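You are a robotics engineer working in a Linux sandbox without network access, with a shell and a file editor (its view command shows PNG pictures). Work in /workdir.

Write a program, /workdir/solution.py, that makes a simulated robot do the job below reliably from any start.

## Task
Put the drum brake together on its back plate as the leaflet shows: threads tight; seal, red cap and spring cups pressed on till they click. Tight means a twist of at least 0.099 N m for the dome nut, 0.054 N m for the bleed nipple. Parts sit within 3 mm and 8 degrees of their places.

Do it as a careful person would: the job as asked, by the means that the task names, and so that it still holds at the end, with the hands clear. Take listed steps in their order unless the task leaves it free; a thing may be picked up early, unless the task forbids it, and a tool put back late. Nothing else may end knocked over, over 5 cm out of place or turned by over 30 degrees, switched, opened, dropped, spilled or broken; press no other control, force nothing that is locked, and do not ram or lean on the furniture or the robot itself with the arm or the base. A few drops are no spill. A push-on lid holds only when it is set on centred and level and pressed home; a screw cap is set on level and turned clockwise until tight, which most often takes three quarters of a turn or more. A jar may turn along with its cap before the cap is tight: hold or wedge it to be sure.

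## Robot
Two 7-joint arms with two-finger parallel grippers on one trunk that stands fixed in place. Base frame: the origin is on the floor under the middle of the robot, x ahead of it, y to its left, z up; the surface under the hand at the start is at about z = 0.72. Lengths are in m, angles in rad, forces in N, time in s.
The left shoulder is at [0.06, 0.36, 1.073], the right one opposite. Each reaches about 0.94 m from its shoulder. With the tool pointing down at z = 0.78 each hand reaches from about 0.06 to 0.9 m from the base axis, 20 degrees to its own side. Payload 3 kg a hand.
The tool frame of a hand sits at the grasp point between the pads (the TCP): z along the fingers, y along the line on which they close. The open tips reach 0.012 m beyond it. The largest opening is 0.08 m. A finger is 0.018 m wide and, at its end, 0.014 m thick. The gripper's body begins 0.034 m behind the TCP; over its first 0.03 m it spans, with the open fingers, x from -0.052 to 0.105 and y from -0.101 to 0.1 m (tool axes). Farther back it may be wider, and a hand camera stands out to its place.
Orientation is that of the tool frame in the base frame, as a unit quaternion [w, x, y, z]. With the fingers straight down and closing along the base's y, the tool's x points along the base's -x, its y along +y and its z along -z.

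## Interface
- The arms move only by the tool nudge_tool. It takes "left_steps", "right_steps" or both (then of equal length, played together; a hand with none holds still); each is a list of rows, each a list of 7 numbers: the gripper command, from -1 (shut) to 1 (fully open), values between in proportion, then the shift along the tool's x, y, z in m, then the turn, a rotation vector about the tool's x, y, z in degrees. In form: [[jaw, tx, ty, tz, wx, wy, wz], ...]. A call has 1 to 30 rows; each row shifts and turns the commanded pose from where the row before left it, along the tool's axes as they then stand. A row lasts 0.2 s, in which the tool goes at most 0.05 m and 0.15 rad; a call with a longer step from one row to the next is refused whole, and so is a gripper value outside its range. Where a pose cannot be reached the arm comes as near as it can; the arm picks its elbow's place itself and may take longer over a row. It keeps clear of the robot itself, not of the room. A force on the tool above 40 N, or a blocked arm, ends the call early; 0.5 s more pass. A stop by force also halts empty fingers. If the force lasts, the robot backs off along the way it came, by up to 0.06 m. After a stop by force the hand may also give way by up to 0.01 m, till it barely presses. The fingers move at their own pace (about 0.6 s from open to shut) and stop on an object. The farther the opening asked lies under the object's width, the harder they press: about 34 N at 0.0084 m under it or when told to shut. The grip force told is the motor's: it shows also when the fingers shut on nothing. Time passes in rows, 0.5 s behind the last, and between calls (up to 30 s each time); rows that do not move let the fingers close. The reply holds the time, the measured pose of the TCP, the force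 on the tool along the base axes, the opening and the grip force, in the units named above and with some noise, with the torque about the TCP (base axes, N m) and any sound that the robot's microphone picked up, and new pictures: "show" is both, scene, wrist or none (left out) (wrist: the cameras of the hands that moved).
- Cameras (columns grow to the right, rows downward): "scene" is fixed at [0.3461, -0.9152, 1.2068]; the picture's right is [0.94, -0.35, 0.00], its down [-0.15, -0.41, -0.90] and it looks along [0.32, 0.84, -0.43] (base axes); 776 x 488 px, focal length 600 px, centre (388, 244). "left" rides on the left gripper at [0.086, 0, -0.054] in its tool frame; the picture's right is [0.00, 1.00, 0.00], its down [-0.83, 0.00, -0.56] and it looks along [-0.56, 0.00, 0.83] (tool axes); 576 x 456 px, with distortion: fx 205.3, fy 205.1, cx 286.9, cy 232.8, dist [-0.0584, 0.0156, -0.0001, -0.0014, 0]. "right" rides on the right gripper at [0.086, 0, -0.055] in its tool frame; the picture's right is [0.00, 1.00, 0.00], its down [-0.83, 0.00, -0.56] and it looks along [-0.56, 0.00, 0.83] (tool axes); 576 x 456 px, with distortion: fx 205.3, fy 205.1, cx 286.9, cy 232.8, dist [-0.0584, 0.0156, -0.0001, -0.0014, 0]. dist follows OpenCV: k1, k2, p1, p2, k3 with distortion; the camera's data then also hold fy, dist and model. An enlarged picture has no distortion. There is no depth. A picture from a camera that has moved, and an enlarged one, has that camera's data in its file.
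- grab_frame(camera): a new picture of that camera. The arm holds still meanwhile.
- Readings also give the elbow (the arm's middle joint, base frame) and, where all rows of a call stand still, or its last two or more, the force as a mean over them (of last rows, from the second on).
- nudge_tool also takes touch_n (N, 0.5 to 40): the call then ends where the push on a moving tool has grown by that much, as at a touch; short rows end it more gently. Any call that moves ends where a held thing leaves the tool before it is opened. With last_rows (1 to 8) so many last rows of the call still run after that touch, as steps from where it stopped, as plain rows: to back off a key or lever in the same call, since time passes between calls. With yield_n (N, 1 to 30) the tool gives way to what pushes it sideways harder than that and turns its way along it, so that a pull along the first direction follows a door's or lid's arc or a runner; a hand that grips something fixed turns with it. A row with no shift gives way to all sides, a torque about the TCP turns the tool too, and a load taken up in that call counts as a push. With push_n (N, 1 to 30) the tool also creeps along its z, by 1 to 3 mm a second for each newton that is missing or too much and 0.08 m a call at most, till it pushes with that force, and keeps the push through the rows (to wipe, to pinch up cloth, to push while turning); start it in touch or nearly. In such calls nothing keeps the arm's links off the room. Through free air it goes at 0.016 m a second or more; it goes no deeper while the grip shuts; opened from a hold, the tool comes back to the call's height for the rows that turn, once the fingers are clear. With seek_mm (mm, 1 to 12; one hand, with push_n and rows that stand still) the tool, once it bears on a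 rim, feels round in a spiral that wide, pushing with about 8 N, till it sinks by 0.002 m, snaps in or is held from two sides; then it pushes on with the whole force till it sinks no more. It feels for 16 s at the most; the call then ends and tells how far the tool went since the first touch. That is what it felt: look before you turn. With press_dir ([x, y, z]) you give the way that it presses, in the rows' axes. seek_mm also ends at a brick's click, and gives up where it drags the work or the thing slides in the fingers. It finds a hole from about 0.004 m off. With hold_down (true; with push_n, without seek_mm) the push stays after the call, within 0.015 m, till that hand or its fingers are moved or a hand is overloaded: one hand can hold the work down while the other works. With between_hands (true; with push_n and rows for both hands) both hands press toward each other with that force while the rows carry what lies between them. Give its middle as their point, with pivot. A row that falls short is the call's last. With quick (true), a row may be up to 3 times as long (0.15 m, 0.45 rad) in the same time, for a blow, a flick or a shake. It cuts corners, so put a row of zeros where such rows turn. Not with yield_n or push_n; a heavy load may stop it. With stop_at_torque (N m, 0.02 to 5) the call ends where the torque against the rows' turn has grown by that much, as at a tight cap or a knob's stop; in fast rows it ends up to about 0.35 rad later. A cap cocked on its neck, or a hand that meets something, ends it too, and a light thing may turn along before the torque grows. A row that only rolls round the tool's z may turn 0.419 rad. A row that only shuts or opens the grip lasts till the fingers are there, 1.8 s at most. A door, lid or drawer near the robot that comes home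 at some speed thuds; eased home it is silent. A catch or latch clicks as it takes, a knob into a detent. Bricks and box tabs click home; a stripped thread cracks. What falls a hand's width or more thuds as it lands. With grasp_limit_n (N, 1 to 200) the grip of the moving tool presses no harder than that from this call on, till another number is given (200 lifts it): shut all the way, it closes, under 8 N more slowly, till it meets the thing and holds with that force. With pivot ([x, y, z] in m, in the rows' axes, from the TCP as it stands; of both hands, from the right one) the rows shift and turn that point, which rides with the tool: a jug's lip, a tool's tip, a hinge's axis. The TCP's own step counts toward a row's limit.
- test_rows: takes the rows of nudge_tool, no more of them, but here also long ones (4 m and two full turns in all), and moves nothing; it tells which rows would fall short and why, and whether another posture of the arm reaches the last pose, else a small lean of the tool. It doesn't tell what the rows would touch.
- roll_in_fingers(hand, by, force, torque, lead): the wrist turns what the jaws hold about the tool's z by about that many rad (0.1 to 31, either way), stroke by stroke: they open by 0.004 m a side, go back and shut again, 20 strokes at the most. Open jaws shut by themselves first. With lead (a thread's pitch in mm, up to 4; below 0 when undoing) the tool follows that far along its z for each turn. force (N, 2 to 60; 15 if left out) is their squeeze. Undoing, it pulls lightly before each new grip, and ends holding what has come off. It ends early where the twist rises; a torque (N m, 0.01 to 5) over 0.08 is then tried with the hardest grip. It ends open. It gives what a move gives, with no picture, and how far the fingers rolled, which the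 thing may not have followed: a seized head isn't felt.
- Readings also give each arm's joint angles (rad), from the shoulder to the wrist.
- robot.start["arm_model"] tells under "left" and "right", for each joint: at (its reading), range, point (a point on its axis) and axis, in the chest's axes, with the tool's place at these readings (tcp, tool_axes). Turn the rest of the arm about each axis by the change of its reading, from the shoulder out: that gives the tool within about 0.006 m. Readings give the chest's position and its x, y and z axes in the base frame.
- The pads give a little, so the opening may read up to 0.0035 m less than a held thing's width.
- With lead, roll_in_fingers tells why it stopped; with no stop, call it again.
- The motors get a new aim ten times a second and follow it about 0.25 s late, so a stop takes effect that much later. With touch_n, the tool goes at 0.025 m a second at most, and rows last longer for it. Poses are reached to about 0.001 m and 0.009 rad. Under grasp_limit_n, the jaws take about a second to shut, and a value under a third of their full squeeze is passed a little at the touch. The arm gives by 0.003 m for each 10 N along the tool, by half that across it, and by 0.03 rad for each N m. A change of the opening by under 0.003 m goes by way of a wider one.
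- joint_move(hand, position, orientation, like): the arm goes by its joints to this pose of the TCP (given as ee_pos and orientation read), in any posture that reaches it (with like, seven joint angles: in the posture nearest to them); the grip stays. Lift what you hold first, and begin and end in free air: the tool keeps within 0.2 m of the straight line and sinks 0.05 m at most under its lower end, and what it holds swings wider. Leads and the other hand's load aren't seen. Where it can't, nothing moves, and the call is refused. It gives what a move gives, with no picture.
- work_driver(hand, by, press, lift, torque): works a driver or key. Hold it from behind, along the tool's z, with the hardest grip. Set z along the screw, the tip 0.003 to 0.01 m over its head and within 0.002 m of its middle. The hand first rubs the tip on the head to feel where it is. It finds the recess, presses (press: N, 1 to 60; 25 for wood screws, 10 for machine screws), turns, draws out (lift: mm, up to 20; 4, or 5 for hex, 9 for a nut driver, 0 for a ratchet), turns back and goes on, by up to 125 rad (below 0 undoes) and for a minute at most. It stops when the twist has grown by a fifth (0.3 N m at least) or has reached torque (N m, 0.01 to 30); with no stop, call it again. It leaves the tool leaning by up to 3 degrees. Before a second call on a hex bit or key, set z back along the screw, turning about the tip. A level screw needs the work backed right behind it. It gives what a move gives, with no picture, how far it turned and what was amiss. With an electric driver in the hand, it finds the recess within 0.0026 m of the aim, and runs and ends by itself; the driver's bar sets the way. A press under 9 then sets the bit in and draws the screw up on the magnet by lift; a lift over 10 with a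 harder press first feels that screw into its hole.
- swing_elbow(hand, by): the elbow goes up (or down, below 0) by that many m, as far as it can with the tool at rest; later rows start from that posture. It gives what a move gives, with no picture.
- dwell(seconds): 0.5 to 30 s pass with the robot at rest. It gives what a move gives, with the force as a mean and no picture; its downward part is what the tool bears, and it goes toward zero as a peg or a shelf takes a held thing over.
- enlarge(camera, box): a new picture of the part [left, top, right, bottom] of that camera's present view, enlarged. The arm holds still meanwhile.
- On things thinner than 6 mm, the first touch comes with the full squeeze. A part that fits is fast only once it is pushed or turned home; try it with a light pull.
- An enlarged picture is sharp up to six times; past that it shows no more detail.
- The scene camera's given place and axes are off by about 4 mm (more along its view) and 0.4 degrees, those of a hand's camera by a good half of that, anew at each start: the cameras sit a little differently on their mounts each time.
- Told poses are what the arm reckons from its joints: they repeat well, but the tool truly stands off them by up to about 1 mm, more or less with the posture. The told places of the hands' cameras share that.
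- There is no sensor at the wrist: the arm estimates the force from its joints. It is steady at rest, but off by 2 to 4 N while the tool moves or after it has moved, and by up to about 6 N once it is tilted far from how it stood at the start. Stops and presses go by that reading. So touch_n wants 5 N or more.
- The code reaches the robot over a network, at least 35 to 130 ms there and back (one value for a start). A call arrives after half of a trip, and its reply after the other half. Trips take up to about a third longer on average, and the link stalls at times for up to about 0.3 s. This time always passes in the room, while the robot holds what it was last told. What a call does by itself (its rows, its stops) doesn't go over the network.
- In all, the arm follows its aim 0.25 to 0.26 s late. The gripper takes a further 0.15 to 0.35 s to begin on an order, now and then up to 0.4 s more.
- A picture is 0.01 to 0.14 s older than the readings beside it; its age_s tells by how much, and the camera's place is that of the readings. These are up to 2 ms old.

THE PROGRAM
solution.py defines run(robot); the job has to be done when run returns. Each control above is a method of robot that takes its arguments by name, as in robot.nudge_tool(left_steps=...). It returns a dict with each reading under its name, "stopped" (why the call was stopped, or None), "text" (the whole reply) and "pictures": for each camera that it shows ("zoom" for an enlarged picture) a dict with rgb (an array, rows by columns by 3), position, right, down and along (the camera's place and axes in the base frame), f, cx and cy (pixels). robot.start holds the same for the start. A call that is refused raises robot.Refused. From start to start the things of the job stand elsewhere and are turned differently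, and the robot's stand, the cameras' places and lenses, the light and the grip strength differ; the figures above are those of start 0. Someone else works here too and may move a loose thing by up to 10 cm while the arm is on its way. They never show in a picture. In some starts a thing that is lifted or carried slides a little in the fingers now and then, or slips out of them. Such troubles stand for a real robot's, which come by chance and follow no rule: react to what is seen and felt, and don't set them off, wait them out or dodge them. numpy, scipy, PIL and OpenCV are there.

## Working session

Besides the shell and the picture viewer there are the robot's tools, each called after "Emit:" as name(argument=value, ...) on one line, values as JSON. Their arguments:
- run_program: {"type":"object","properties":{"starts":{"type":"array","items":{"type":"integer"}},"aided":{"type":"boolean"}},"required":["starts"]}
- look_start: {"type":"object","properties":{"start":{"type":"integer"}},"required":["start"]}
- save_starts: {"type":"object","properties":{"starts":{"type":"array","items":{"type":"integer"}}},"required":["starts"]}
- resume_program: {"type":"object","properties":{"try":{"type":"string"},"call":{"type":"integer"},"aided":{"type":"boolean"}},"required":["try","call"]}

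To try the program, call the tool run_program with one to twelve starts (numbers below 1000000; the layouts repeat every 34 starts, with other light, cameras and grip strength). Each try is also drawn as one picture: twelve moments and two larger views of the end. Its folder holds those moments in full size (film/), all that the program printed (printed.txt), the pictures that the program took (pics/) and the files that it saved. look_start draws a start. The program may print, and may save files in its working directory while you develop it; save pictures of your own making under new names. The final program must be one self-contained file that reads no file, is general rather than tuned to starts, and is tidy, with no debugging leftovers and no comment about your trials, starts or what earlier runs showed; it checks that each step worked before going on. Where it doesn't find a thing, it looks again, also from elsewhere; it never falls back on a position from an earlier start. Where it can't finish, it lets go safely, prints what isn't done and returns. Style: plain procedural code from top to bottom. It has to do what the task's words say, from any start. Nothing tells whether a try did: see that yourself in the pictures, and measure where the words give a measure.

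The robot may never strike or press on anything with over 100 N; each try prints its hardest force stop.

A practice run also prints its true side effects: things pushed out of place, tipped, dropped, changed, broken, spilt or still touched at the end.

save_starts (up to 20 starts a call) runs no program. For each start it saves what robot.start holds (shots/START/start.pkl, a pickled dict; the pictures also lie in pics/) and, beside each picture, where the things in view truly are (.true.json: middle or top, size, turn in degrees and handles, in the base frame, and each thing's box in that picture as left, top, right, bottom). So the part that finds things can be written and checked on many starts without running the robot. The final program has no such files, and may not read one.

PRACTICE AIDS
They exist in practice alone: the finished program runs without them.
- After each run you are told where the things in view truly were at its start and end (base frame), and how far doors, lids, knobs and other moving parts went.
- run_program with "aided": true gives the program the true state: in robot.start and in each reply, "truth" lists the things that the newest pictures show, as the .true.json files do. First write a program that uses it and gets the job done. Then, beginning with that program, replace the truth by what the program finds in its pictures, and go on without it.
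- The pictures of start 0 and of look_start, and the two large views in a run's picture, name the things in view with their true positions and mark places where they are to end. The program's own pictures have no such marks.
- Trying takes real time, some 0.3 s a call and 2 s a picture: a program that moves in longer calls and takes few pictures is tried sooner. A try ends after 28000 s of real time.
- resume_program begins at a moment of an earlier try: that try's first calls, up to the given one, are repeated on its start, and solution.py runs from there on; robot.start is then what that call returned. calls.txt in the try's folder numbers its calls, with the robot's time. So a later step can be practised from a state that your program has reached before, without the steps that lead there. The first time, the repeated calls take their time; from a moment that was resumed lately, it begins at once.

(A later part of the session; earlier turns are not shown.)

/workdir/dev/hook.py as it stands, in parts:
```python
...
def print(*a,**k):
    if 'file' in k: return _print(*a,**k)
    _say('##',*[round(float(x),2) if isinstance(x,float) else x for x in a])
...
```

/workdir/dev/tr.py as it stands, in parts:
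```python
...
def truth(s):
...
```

```bash
cd /workdir/dev; cat build.py hook.py aided.py res.py sh.py pl.py dv.py tr.py
```

```text
import sys,glob
s=''.join(open(f).read() for f in sorted(glob.glob('/workdir/dev/src/*.py')))
for x in sys.argv[1:]: s+=open(f'/workdir/dev/{x}.py').read()
open('/workdir/solution.py','w').write(s); compile(s,'solution','exec'); print(len(s.split('\n')),'lines')

# ======== dev hook
import pickle as _pk, time as _tm, sys as _sys, re as _re
np.set_printoptions(precision=2,suppress=True,linewidth=200)
_log=open('log.txt','w'); _n=[0]; _seen=[]; _J=[None]
def _say(*a):
    print(*a,file=_log,flush=True)
_print=print
def print(*a,**k):
    if 'file' in k: return _print(*a,**k)
    _say('##',*[round(float(x),2) if isinstance(x,float) else x for x in a])
_order=order
def order(job,control,**k):
    _J[0]=job; t=_tm.time()
    try: r=_order(job,control,**k)
    except Exception as e:
        _say('REFUSED',control,repr(e)[:300]); raise
    _n[0]+=1
    h=k.get('hand') or k.get('camera') or ('left' if 'left_steps' in k else 'right' if 'right_steps' in k else job.busy)
    if control not in('enlarge','grab_frame') and h in HANDS:
        o={a:(b if not a.endswith('steps') else len(b)) for a,b in k.items() if a not in('press_dir','hand')}
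        extra=[l for l in r['text'].split('\n') if not _re.match(r'(left|right)(_| joints allow)|time:|chest',l)]
        _say(f'c{_n[0]} t{r.get("time",0):.0f} {control[:5]}',' '.join(f'{a}={b}' for a,b in o.items()),tool(job,h)[:3,3],'F',np.array(job.now[h+'_force']).round(1),f'w{opening(job,h):.1f}',' | '.join(extra)[:330])
    return r
_look=look
def look(job,hand,point,size):
    v=_look(job,hand,point,size); v['id']=_n[0]
    _pk.dump(dict({k:x for k,x in v.items() if k not in('image','screens')},tool=tool(job,hand),open=opening(job,hand),hand=hand,things=[(t.kind.name if t.kind else None,t.pose,t.seat is not None) for t in job.things],truth=job.now.get('truth')),open(f'v{_n[0]:04d}.pkl','wb'))
    return v
_refit=refit
def refit(job,thing,views,give,families,*a,**k):
    t=_tm.time(); pose,met=_refit(job,thing,views,give,families,*a,**k)
    _say(f'   fit {thing.kind.name} v{[v["id"] for v in views]} {_sys._getframe(1).f_code.co_name} met {met:.2f} step',step_between(thing.pose,pose),'at',pose[:3,3],f'{_tm.time()-t:.1f}s')
    with open('fits.pkl','ab') as f: _pk.dump(dict(name=thing.kind.name,ids=[v['id'] for v in views],before=thing.pose,pose=pose,met=met,by=_sys._getframe(1).f_code.co_name),f)
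    return pose,met
_calibrate=calibrate
def calibrate(job,hand):
    ok=_calibrate(job,hand); _say('calib',hand,ok,step_between(CAMERA,job.camera[hand])); return ok
_install=install
def install(job,thing,seat):
    print('==',thing.kind.name,thing.pose[:3,3].round(),'call',_n[0]); return _install(job,thing,seat)
_run=run
def run(robot):
    try: _run(robot)
    except Exception:
        import traceback; _say('## CRASH',traceback.format_exc()); _print(traceback.format_exc()[-600:])

def _thing_of(t):
    KIND={'brake back plate':BACK_PLATE,**{k.name:k for k in STEPS}}
    c=np.array(t['centre'])*1e3; n=t['name']
    if n in('spring board','shoe board'): return SimpleNamespace(kind=None,body=SPRING_BOARD if n[1]=='p' else SHOE_BOARD,pose=shift(c[0],c[1],720)@turn(z=t['yaw']),seat=None)
    if n not in KIND: return None
    k=KIND[n]
    if k is BACK_PLATE: c[2]=720
    P=[shift(*c)@turn(z=t['yaw'])@turn(x=s*t['tilt']) for s in (1,-1)]
    return SimpleNamespace(kind=k,body=k.body,pose=P[0],seat=None,alt=P[1])
def survey(job):
    job.things=[x for x in map(_thing_of,job.robot.start['truth']) if x]
    if not any(t.body is SHOE_BOARD for t in job.things):
        S=[t for t in job.things if t.body is SHOE and t.pose[2,2]>0][0]
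        job.things.append(SimpleNamespace(kind=None,body=SHOE_BOARD,pose=shift(*S.pose[:2,3],720)@turn(z=bearing(S.pose[:3,0])),seat=None))
    if not any(t.body is SPRING_BOARD for t in job.things):
        S=[t for t in job.things if t.body is LINK][0]
        job.things.append(SimpleNamespace(kind=None,body=SPRING_BOARD,pose=shift(*S.pose[:2,3],720)@turn(z=bearing(S.pose[:3,0]))@shift(-83),seat=None))
    job.plate=loose(job,BACK_PLATE)[0]
    for h,ys,ov in (('left',[440,220],[330]),('right',[-420,-210,0],[0,-300])):
        for i,y in enumerate(ys):
            for x in [430,620,810][::(-1)**i]:
                travel(job,h,posed((x-74,y,965),0)); print('TILE',look(job,h,np.array([x,y,720.]),280)['id'])
        for y in ov:
            travel(job,h,posed((470,y,1150),0)); print('OVER',look(job,h,np.array([620,y,720.]),520)['id'])
    for t in job.things:
        if t.kind and abs(t.pose[2,2])<.999: _refine(job,t,_alts(t))
def _refine(job,t,alts):
    h=min(HANDS,key=lambda h:length(from_shoulder(h,t.pose))); V=[]; set_jaws(job,h,60)
    for a in (-40,40):
        d=unit(from_shoulder(h,t.pose)*[1,1,0]); P=posed(t.pose[:3,3]+[0,0,95],bearing(d)+a)
        while slack(h,P)<15: P=shift(*-10*d)@P
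        travel(job,h,P); V.append(look(job,h,t.pose[:3,3],2*t.body['radius']+40))
    F=[fit(t.body,p,V,[3,3,3,12,12,12],2.5) for p in alts]
    t.pose,m=max(F,key=lambda f:f[1]); print('REFINE',t.kind.name,m,t.pose[:3,3],'tilt',angle_between(t.pose[:3,2],UP),[v['id'] for v in V])
def _alts(t):
    P=[t.pose,t.alt]
    if abs(t.pose[2,2])<.999:
        a=angle_between(t.pose[:3,2],UP); y=bearing(t.pose[:3,0]); c=shift(*t.pose[:3,3])
        if len(t.kind.twins)>2: P=[c@turn(z=d)@turn(x=a) for d in range(0,360,20)]
        else: P+=[c@turn(z=d)@turn(x=a)@turn(z=y-d) for d in range(0,360,45)]
    return P
def find(job,thing):
    travel(job,job.busy,parking(job.busy))
    r=order(job,'grab_frame',camera='scene'); T=[x for x in map(_thing_of,r['truth']) if x and x.kind is thing.kind]
    rest=[t for t in job.things if t.kind is thing.kind and t is not thing]
    T=[x for x in T if all(length(x.pose[:3,3]-t.pose[:3,3])>8 for t in rest)]
    print('FIND',thing.kind.name,thing.pose[:3,3].round(),[(x.pose[:3,3],round(angle_between(x.pose[:3,2],UP))) for x in T])
    if not T: raise Setback('not in truth')
    if thing is job.plate: return move_plate(job,T[0].pose)
    thing.pose=T[0].pose; _refine(job,thing,_alts(T[0]))

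def _resume(robot,run,vid,hand):
    v=_pk.load(open(f'/workdir/runs/{run}/v{vid:04d}.pkl','rb')); KIND={k.name:k for k in [BACK_PLATE]+STEPS}
    job=SimpleNamespace(robot=robot,now=dict(robot.start),jaw=dict(left=1,right=1),held=None,busy=hand,camera=dict(left=CAMERA,right=CAMERA),things=[],failures=[])
    job.camera[v['hand']]=inverse(v['tool'])@v['pose']
    st=_pk.load(open(f'/workdir/shots/{run.split("start")[1]}/start.pkl','rb')); job.lens=st['pictures']
    robot.start['pictures']=st['pictures']
    for n,p,s in v['things']:
        if n: job.things.append(SimpleNamespace(kind=KIND[n],body=KIND[n].body,pose=p,seat=True if s else None))
    job.plate=job.things[[t.kind for t in job.things].index(BACK_PLATE)]
    for t in job.things:
        if t.seat: t.seat=inverse(job.plate.pose)@t.pose
    return job
"""sh.py run ids... : overlay the logged fits on views"""
from dv import *
g=load_src('abcd'); KIND={k.name:k for k in [g['BACK_PLATE']]+g['STEPS']}
def load(run,i):
    v=pickle.load(open(f'/workdir/runs/{run}/v{i:04d}.pkl','rb')); v['image']=developed(v['rgb'])
    v['screens']=[(FINGER,v['tool']@turn(z=s)@shift(y=v['open']/2)) for s in (0,180)]; return v
def fits(run):
    if not os.path.exists(f'/workdir/runs/{run}/fits.pkl'): return []
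    out=[]
    with open(f'/workdir/runs/{run}/fits.pkl','rb') as f:
        while True:
            try: out.append(pickle.load(f))
            except EOFError: return out
if __name__=='__main__':
    run=sys.argv[1]; F=fits(run); ims=[]
    for a in sys.argv[2:]:
        i=int(a.rstrip('r')); v=load(run,i)
        im=overlay(v,[] if a[-1]=='r' else [(KIND[f['name']].body,f['pose']) for f in F if i in f['ids']],gamma=.75)
        cv2.putText(im,a,(5,20),0,.6,(255,255,0),2); ims.append(im)
    sheet(ims,cols=min(3,len(ims)) if len(ims)!=4 else 2)
"""offline planner harness: job from a logged view"""
from dv import *
g=load_src('abcdefghijk'); globals().update({k:v for k,v in g.items() if not k.startswith('__')})
KIND={k.name:k for k in [BACK_PLATE]+STEPS}
def job_of(run,vid=None):
    f=f'/workdir/runs/{run}/v{vid:04d}.pkl' if vid else sorted(glob.glob(f'/workdir/runs/{run}/v*.pkl'))[-1]
    v=pickle.load(open(f,'rb')); job=SimpleNamespace(things=[],held=None,failures=[])
    for n,p,s in v['things']:
        job.things.append(SimpleNamespace(kind=KIND.get(n),body=KIND[n].body if n else SHOE_BOARD if p[1,3]>0 else SPRING_BOARD,pose=p,seat=True if s else None))
    job.plate=loose(job,BACK_PLATE)[0]
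    for t in job.things:
        if t.seat: t.seat=inverse(job.plate.pose)@t.pose
    return job
def show(job,th,goals,tag=''):
    t0=time.time(); h=best_hold(job,th,goals,25)
    if not h: print(f'  {tag} {th.kind.name:15s}{th.pose[:3,3].round()} NONE tilt {angle_between(th.pose[:3,2],UP):.0f} {time.time()-t0:.1f}s'); return None,None
    c,goal=landing(job,h,goals,25); a=attitude(h.hand,h.pose); b=attitude(h.hand,goal@inverse(h.place))
    print(f'  {tag} {th.kind.name:15s}{th.pose[:3,3].round()} {h.hand:5s} w{h.width:.0f}/{h.wide:.0f} cost {h.cost:.1f}+{c:.1f} pick tw{a[2]:.0f} lean{a[1][:2].round()} put tw{b[2]:.0f} lean{b[1][:2].round()} goal tilt {angle_between(goal[:3,2],UP):.0f} place {h.place[:3,3].round(1)} {time.time()-t0:.1f}s')
    return h,goal
import pickle,sys,glob,json,os,time
import numpy as np, cv2
from PIL import Image
def load_src(names=None):
    g={}
    for f in sorted(glob.glob('/workdir/dev/src/*.py')):
        if names is None or os.path.basename(f)[0] in names: exec(compile(open(f).read(),f,'exec'),g)
    return g
globals().update({k:v for k,v in load_src('abc').items() if not k.startswith('__')})
a=np.radians(34.21)
MOUNT=np.eye(4); MOUNT[:3,:3]=np.array([[0,1,0],[-np.cos(a),0,-np.sin(a)],[-np.sin(a),0,np.cos(a)]]).T; MOUNT[:3,3]=85.6,0,-54.8
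def ldview(f,mount=MOUNT,local=False):
    z=pickle.load(open(f,'rb'))
    Rc=np.array([z['right'],z['down'],z['along']]).T; u,s,vt=np.linalg.svd(Rc); Rc=u@vt
    T=np.eye(4)
    if z.get('hand','scene')=='scene':
        P=np.eye(4);P[:3,:3]=Rc;P[:3,3]=np.array(z['position'])*1e3
    else:
        if not local: T[:3,:3]=Rc@MOUNT[:3,:3].T; T[:3,3]=z['tool'][0]*1e3
        P=T@mount
    return dict(rgb=z['rgb'],image=developed(z['rgb']),pose=P,f=z['f'],centre=np.array([z['cx'],z['cy']])-0.5,tool=T,screens=[],hand=z.get('hand'),told=np.array(z['position'])*1e3,file=f)
def overlay(view,items,sc=1,screens=(),gamma=1):
    im=view['rgb']
    if gamma!=1: im=(255*(im/255.)**gamma).astype(np.uint8)
    im=cv2.resize(im,None,fx=sc,fy=sc,interpolation=cv2.INTER_CUBIC)
    for body,pose in items:
        seen,c=edges_in_view(body,pose,view,[*screens,*view['screens']],most=3000)
        if len(seen)==0: continue
        px,n,_=edge_pixels(body,pose,view,seen)
        o,s=edge_peaks(view,px,n,3); m=(s*np.exp(-.5*(o/1.0)**2)).max(1)
        for p,mm in zip(px,m):
            cv2.circle(im,tuple(np.round(((p+.5)*sc-.5)*16).astype(int)),16,(0,255,0) if mm>.35 else (255,0,255),-1,cv2.LINE_AA,4)
    return im
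def sheet(ims,out='/workdir/dev/m.png',cols=3,scale=1):
    h=max(i.shape[0] for i in ims);w=max(i.shape[1] for i in ims)
    M=np.zeros((h*((len(ims)+cols-1)//cols),w*cols,3),np.uint8)
    for k,i in enumerate(ims): M[h*(k//cols):h*(k//cols)+i.shape[0],w*(k%cols):w*(k%cols)+i.shape[1]]=i
    if scale!=1: M=cv2.resize(M,None,fx=scale,fy=scale,interpolation=cv2.INTER_AREA)
    Image.fromarray(M).save(out)
def ray(view,uv):
    d=np.r_[(np.array(uv,float)-view['centre'])/view['f'],1]; return view['pose'][:3,3],unit(view['pose'][:3,:3]@d)
def tri(obs):
    A=np.zeros((3,3));b=np.zeros(3)
    for o,d in obs:
        M=np.eye(3)-np.outer(d,d);A+=M;b+=M@o
    p=np.linalg.solve(A,b); return p,[round(length(np.cross(p-o,d)),2) for o,d in obs]
def onz(view,uv,z):
    o,d=ray(view,uv); return o+d*(z-o[2])/d[2]
np.set_printoptions(precision=2,suppress=True,linewidth=170)
from scipy.spatial import cKDTree
def calib(builder,dims,free,sets,widths=(1,.6,.4,.25,.15,.1,.1),sig=1.0,viewgive=None,verbose=True):
    """sets: list of dict(pose,views,give,[arg]); joint fit of dims, poses and (optionally) per-view camera offsets"""
    dims=dict(dims); d0=dict(dims); K=len(free)
    for s in sets: s.setdefault('belief',s['pose'].copy())
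    for width in widths:
        cache={}
        def get(arg):
            if arg not in cache:
                mk=lambda d: builder(d,arg) if arg is not None else builder(d)
                b=mk(dims); key=lambda b:np.c_[b['points'],b['along']*3,b['one'],b['other']]
                D=[]
                for k in free:
                    b2=mk({**dims,k:dims[k]+0.01}); dist,i=cKDTree(key(b2)).query(key(b))
                    dd=(b2['points'][i]-b['points']); dd-=b['along']*np.sum(dd*b['along'],1)[:,None]
                    dd[np.linalg.norm(dd,axis=1)>0.04]=0
                    D.append(dd/0.01)
                cache[arg]=b,np.array(D).reshape(K,len(b['points']),3)
            return cache[arg]
        rows=[]; n=K+6*len(sets)
        for si,s in enumerate(sets):
            for v in s['views']:
                b,D=get(v.get('arg'))
                seen,c=edges_in_view(b,s['pose'],v,v['screens'],most=900)
                if len(seen)<6: continue
                px,nr,ef=edge_pixels(b,s['pose'],v,seen); scale=v['f']/project(v,s['pose'][:3,3])[1]
                o,st=edge_peaks(v,px,nr,int(min(2.5*width*scale+3,50)))
                Jd=np.einsum('knj,nj->nk',D[:,seen]@s['pose'][:3,:3].T,ef[:,:3])
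                idx=np.r_[np.arange(K),K+6*si+np.arange(6)]; J=np.c_[Jd,ef]
                if viewgive is not None: idx=np.r_[idx,n+np.arange(3)]; J=np.c_[J,-ef[:,:3]]; v.setdefault('off',np.zeros(3)); n+=3
                rows.append((idx,J,o,st,scale,v,np.where(c,1,.5)))
        step=np.zeros(n)
        for it in range(3):
            A=np.zeros((n,n));g=np.zeros(n)
            for k,name in enumerate(free): A[k,k]=1/sig**2; g[k]=(d0[name]-dims[name])/sig**2
            for si,s in enumerate(sets):
                i=K+6*si+np.arange(6); A[i,i]=1/np.square(s['give']); g[i]=step_between(s['pose'],s['belief'])/np.square(s['give'])
            for idx,J,o,st,scale,v,worth in rows:
                blur=max(width*scale,.8); votes=st*np.exp(-.5*((o-(J@step[idx])[:,None])/blur)**2); tot=votes.sum(1)+1e-9
                w=worth*tot/(tot+.15)/(.7*blur)**2*min(1,200/len(tot))
                A[np.ix_(idx,idx)]+=J.T@(J*w[:,None]); g[idx]+=J.T@(w*np.sum(votes*o,1)/tot); v['met']=votes.max(1)@worth/worth.sum()
                if viewgive is not None: i=idx[-3:]; A[i,i]+=1/viewgive**2; g[i]-=v['off']/viewgive**2
            step=np.linalg.solve(A,g)
        for k,name in enumerate(free): dims[name]+=step[k]
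        for si,s in enumerate(sets): s['pose']=nudged(s['pose'],step[K+6*si:K+6*si+6])
        if viewgive is not None:
            for idx,J,o,st,scale,v,worth in rows: v['off']+=step[idx[-3:]]; v['pose']=shift(*step[idx[-3:]])@v['pose']
    sd=np.sqrt(np.diag(np.linalg.inv(A)))
    if verbose:
        print(' '.join(f'{k}={dims[k]:.2f}({sd[i]:.2f})' for i,k in enumerate(free)))
        print('met',np.array([r[5]['met'] for r in rows]))
    return dims
STARTS=[0,3,6,11,14,17,18,19]
import re
MOUNTS=pickle.load(open('/workdir/dev/mounts.pkl','rb'))
def cv(f):
    f=f if f.startswith('/') else '/workdir/runs/'+f
    s=int(re.search(r'_start(\d+)',f).group(1)); h=pickle.load(open(f,'rb')).get('hand','scene')
    return ldview(f,MOUNTS.get((s,h),MOUNT))
import json,pickle
def truth(s):
    T={}
    for c in ('scene','left','right'):
        j=json.load(open(f'/workdir/shots/{s}/pics/000_{c}.true.json'))
        if isinstance(j,list): j=j[0]
        for t in j['things']:
            T[(t['name'],tuple(t['centre']))]=t
    return [T[k] for k in sorted(T)]
```

View /workdir/start0/pics/000_scene.png

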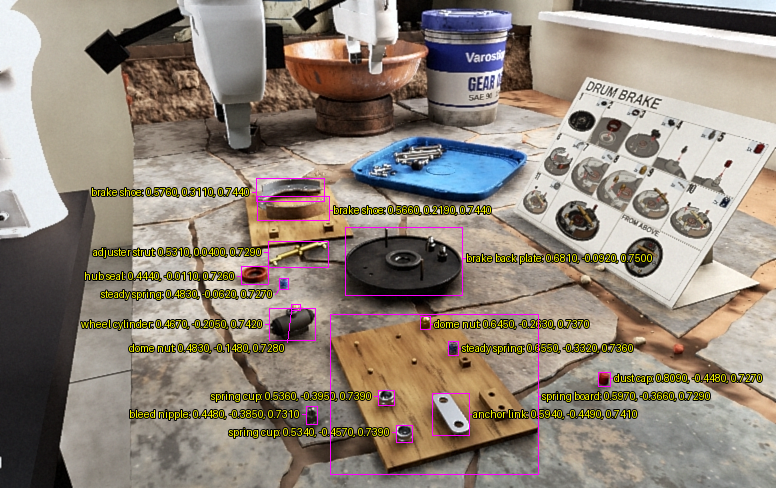

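```bash
cd /workdir/dev; cat exp.py; python3 -c "
from tr import *
for s in (0,14,18):
    print('start',s)
    for t in truth(s): print('  ',t['name'],[round(x*1000) for x in t.get('centre',[])],[round(x*1000) for x in t.get('size',[])],t.get('yaw'),t.get('tilt'))
"; ls /workdir/runs | tr '\n' ' '
```

```text
def _q(job,h): return np.degrees(job.now[h+'_joint angles']).round()
def _like(h,P):
    b=np.radians(bearing(from_shoulder(h,P))); hd=np.radians(attitude(h,P)[0])
    return [float(v) for v in (-SIDE[h]*b,.3,0,2.0,0,1.0,SIDE[h]*(hd-b))]
def _jm(job,h,P):
    try:
        t=job.now['time']
        r=order(job,'joint_move',hand=h,position=[float(v) for v in P[:3,3]/1000],orientation=[float(v) for v in np.roll(Rotation.from_matrix(P[:3,:3]).as_quat(),1)],like=_like(h,P))
        print('JM',P[:3,3].round(),_q(job,h),job.now['time']-t,step_between(tool(job,h),P),r['text'][-150:].replace('\n','|')); return True
    except Exception as e: print('JM refused',P[:3,3].round(),str(e)[:80])
def run(robot):
    job = SimpleNamespace(robot=robot, now=dict(robot.start), jaw=dict(left=1, right=1), held=None, busy=None,
                          camera=dict(left=CAMERA, right=CAMERA), things=[], failures=[])
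    rng=np.random.default_rng(int(robot.start['left_ee_pos'][0]*1e4))
    for hand in HANDS:
        job.busy=None; travel(job,hand,parking(hand)); print('park',hand,_q(job,hand))
    job.things=[SimpleNamespace(kind=None,body=PLATE,pose=shift(600,0,745),seat=None)]
    for h in HANDS:
        for i in range(14):
            while True:
                p=(rng.uniform(370,800),SIDE[h]*rng.uniform(100,480),835) if i%2==0 else (rng.uniform(550,700),rng.uniform(-60,60),835)
                P=posed(p,rng.uniform(0,360))
                if strain(h,P,20)<3: break
            if i%5==4: P=parking(h)
            try: travel(job,h,P)
            except Exception as e: print('fail',str(e)[:60])
            q=_q(job,h); print(h,P[:3,3].round(),'b',round(bearing(from_shoulder(h,P))),'tw',round(attitude(h,P)[2]),q)
            if abs(q[0])>100:
                here=tool(job,h); hd=attitude(h,here)[0]
                up=shift(z=950-here[2,3])@here
                glide(job,h,up,30)
                if not _jm(job,h,up):
                    d=unit(from_shoulder(h,up)*[1,1,0]); mid=posed(np.r_[60,360*SIDE[h],950]+d*500,hd)
                    glide(job,h,mid,30); print('mid',_q(job,h)); _jm(job,h,mid)
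start 0
   adjuster strut [531, 40, 729] [120, 20, 23] 19.0 50
   anchor link [594, -449, 741] [66, 22, 4] -92.0 0
   bleed nipple [448, -385, 731] [14, 12, 23] -38.0 0
   brake back plate [681, -92, 750] [196, 196, 60] 95.0 0
   brake shoe [566, 219, 744] [78, 148, 30] -96.0 0
   brake shoe [576, 311, 744] [78, 148, 30] 84.0 180
   dome nut [483, -148, 728] [16, 14, 17] 121.0 0
   dome nut [645, -263, 737] [16, 14, 17] 8.0 0
   dust cap [809, -448, 727] [13, 13, 14] -2.0 0
   hub seal [444, -11, 726] [43, 42, 12] 166.0 0
   spring board [597, -366, 729] [250, 180, 19] -92.0 0
   spring cup [534, -457, 739] [18, 18, 8] -92.0 0
   spring cup [536, -395, 739] [18, 18, 8] -92.0 0
   steady spring [483, -62, 727] [13, 13, 14] -6.0 0
   steady spring [655, -332, 736] [13, 13, 14] -26.0 0
   wheel cylinder [467, -205, 742] [68, 26, 44] -165.0 0
start 14
   adjuster strut [652, 203, 729] [120, 20, 23] -5.0 50
   anchor link [705, -283, 741] [66, 22, 4] -90.0 0
   bleed nipple [593, -83, 726] [14, 12, 23] 147.0 90
   brake back plate [776, 99, 750] [196, 196, 60] -90.0 0
   brake shoe [634, 478, 744] [78, 148, 30] 102.0 180
   brake shoe [653, 388, 744] [78, 148, 30] -78.0 0
   dome nut [772, -381, 728] [16, 14, 17] 150.0 0
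   dome nut [778, -62, 728] [16, 14, 17] 141.0 0
   dust cap [560, -241, 727] [13, 13, 14] 24.0 0
   hub seal [570, 14, 726] [43, 42, 12] 87.0 0
   shoe board [652, 392, 731] [280, 190, 23] -78.0 0
   spring cup [645, -293, 739] [18, 18, 8] -90.0 0
   spring cup [645, -231, 739] [18, 18, 8] -90.0 0
   steady spring [525, 211, 727] [13, 13, 14] 111.0 0
   steady spring [765, -162, 736] [13, 13, 14] -124.0 0
   wheel cylinder [679, -372, 742] [68, 26, 44] -90.0 0
start 18
   adjuster strut [755, 106, 731] [120, 20, 23] 163.0 0
   anchor link [655, -333, 741] [66, 22, 4] -90.0 0
   bleed nipple [621, -174, 740] [14, 12, 23] 97.0 0
   brake back plate [545, 33, 750] [196, 196, 60] 24.0 0
   brake shoe [655, 272, 745] [78, 148, 30] -141.0 1
   brake shoe [655, 418, 744] [78, 148, 30] 90.0 180
   dome nut [616, -111, 727] [16, 14, 17] 161.0 90
   dome nut [795, -226, 728] [16, 14, 17] 100.0 0
   dust cap [747, 2, 727] [13, 13, 14] -118.0 0
   hub seal [715, -249, 735] [43, 42, 12] 170.0 0
   shoe board [655, 330, 731] [280, 190, 23] -90.0 0
   spring cup [595, -343, 739] [18, 18, 8] -90.0 0
   spring cup [595, -281, 739] [18, 18, 8] -90.0 0
   steady spring [556, -123, 726] [13, 13, 14] 89.0 90
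   steady spring [834, 42, 727] [13, 13, 14] 84.0 0
   wheel cylinder [517, -316, 742] [68, 26, 44] 52.0 0
002_start0 003_start0 004_start0 005_start0 006_start0 007_start0 008_start0 009_start0 010_start0 010_start11 010_start14 010_start17 010_start18 010_start19 010_start3 010_start6 011_start0 012_start0 013_start0 014_start0 015_start0 016_start0 017_start0 017_start14 017_start17 017_start4 018_start0 018_start14 018_start17 018_start18 018_start19 018_start2 018_start3 018_start4 018_start6 018_start7 019_start2 019_start3 019_start6 019_start7 
```

```bash
cd /workdir/dev; python3 -c "
from tr import *
from collections import defaultdict
D=defaultdict(list)
for s in range(20):
    for t in truth(s):
        if 'tilt' in t: D[t['name']].append((s,round(t['centre'][2]*1000),t['tilt']))
from collections import Counter
for k,v in D.items():
    C=defaultdict(list)
    for s,z,t in v: C[(z,t)].append(s)
    print(k,len(v),'; '.join(f'z{z} t{t}: '+(f'x{len(ss)}' if len(ss)>3 else str(ss)) for (z,t),ss in sorted(C.items())))
"; for r in 018_start14 018_start0; do grep '^##' ../runs/$r/log.txt | grep -v 'TILE\|OVER\|stroke' | cut -c4-110 | tr '\n' ';' | sed 's/;==/\n==/g'; echo; echo; done
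```

```text
adjuster strut 20 z729 t50: [0, 14]; z729 t63: [19]; z731 t0: x4; z737 t0: [5]; z738 t3: [2, 16]; z738 t36: [15]; z738 t63: [11]; z739 t99: [7]; z740 t0: [8]; z740 t135: [6]; z744 t15: [10]; z745 t5: [17]; z745 t18: [9]; z746 t0: [12, 13]
anchor link 20 z741 t0: x20
bleed nipple 20 z726 t90: [14]; z731 t0: x13; z740 t0: x6
brake back plate 20 z750 t0: x20
brake shoe 40 z738 t14: [3]; z744 t0: x17; z744 t180: x20; z745 t1: [18, 19]
dome nut 40 z727 t90: [17, 18]; z728 t0: x26; z728 t90: [17]; z737 t0: x11
dust cap 20 z727 t0: x20
hub seal 20 z726 t0: x17; z735 t0: [3, 15, 18]
spring board 8 z729 t0: x8
spring cup 40 z739 t0: x40
steady spring 40 z726 t90: [18]; z727 t0: x28; z736 t0: x11
wheel cylinder 20 z742 t0: x16; z751 t0: x4
shoe board 12 z731 t0: x12
REFINE adjuster strut 0.67 [651.79 203.57 729.71] tilt 49.38 [48, 50];REFINE bleed nipple 0.49 [592.85 -83.16 726.48] tilt 88.88 [54, 56];drag [-110.  -60.    0.] ['hub seal'];the hub seal is not where it should be;FIND hub seal [494. -29. 811.] [(array([571.,  14., 726.]), 0)];REFINE hub seal 0.74 [570.19  13.18 725.4 ] tilt 0.12 [72, 74];drag [-110.  -60.    0.] ['hub seal'];drag [-110.  -60.    0.] [];drag [-50.   0.   0.] [];drag [0. 0. 0.] []
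== hub seal [465. -45. 726.] call 114;   plan left 0.03 0.71;   over 0.4 True;   seated [-0.   0.2  0.3 -0.2  0.1  0.2]
== wheel cylinder [ 679. -372.  742.] call 135;   plan right 0.26 0.78;   over -0.24 False;   seated [-0.3 -0.3 -0.1 -0.1 -0.  -0. ]
== bleed nipple [593. -83. 726.] call 157;   plan;there is no way to take hold of the bleed nipple
== bleed nipple [593. -83. 726.] call 159;   plan;there is no way to take hold of the bleed nipple
== bleed nipple [593. -83. 726.] call 161;   plan;there is no way to take hold of the bleed nipple
== bleed nipple [593. -83. 726.] call 163;   plan;there is no way to take hold of the bleed nipple
== bleed nipple [593. -83. 726.] call 165;   plan;there is no way to take hold of the bleed nipple;gave up;

REFINE adjuster strut 0.74 [531.68  41.63 729.51] tilt 48.82 [48, 50];drag [-70.  30.   0.] [];drag [0. 0. 0.] []
== hub seal [444. -11. 726.] call 62;   plan right 0.01 0.71;the hub seal is not where it should be;FIND hub seal [444. -11. 725.] [(array([438., -11., 726.]), 0)];REFINE hub seal 0.73 [437.9  -11.03 725.18] tilt 0.32 [77, 79]
== hub seal [438. -11. 725.] call 79;   plan right 0.1 0.71;   over -0.19 True;   seated [-0.2  0.2 -0.   0.2 -0.2 -0.4]
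== wheel cylinder [ 467. -205.  742.] call 100;   plan right 0.3 0.14;   over -0.3 False;   seated [-0.1  0.1  0.1 -0.1  0.   0.2]
== bleed nipple [ 448. -385.  731.] call 120;   plan right 0.1 0.1;   over 3.24 False;   seton [-0.1 -0.   3.4  0.2  0.2 -0.2];   seen True;   seated [  0.1   0.2  -0.9   0.1   0.2 140.8]
== dust cap [ 809. -448.  727.] call 196;   plan right 2.04 0.71;   over 0.55 False;   pressed over -0.75 True;   seated [ 0.3 -1.   0.1  0.3 -0.2 -0.2]
== brake shoe [566. 219. 744.] call 220;   plan right 0.63 0.98;   over -0.42 False;   seated [ 0.6 -0.2 -0.8  0.1  0.3 -0.2]
== brake shoe [576. 311. 744.] call 241;   plan left 0.49 2.28;   over 0.34 False;   seated [ 0.1 -0.3  0.3 -0.2 -0.1  0.1]
== anchor link [ 594. -449.  741.] call 262;   plan right 2.44 0.53;   over 1.59 False;   seated [ 0.2 -1.1  0.1 -0.3 -0.2 -0.6]
== dome nut [ 483. -148.  728.] call 289;   plan right 1.7 0.17;   over 3.85 False;   seton [-0.5  0.   3.8 -0.1  0.  -0.6];   seen True;   seated [  -0.8   -0.4   -1.2   -0.4    0.1 -106.2]
== dome nut [ 645. -263.  737.] call 364;   plan right 1.72 0.17;   over 4.74 False;   seton [-0.1 -0.3  5.   0.  -0.3 -0.4];   seen True;   seated [ 1.4 -1.  -1.1  0.3 -0.2 73.5]
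== adjuster strut [532.  42. 730.] call 436;   plan right 4.01 1.54;   over 4.87 False;   seek over 1.98;   seated [ 0.5  0.6  0.  -0.6 -0.2 -0.4]
== steady spring [ 655. -332.  736.] call 461;   plan;   plan;   plan;   plan;the steady spring is not where it should be;FIND steady spring [ 466. -166.  808.] [(array([ 481., -180.,  726.]), 90)];REFINE steady spring 0.38 [ 480.46 -179.    726.05] tilt 93.46 [528, 530]
== steady spring [ 480. -179.  726.] call 530;   plan;   plan;   plan;   plan;there is no way to take hold of the steady spring
== steady spring [ 465. -165.  727.] call 617;   plan;   plan;   plan;   plan;there is no way to take hold of the steady spring
== steady spring [ 466. -162.  728.] call 696;   plan;   plan;   plan;   plan;there is no way to take hold of the steady spring
== steady spring [ 467. -163.  728.] call 785;   plan;   plan;   plan;   plan;there is no way to take hold of the steady spring;gave up;
```

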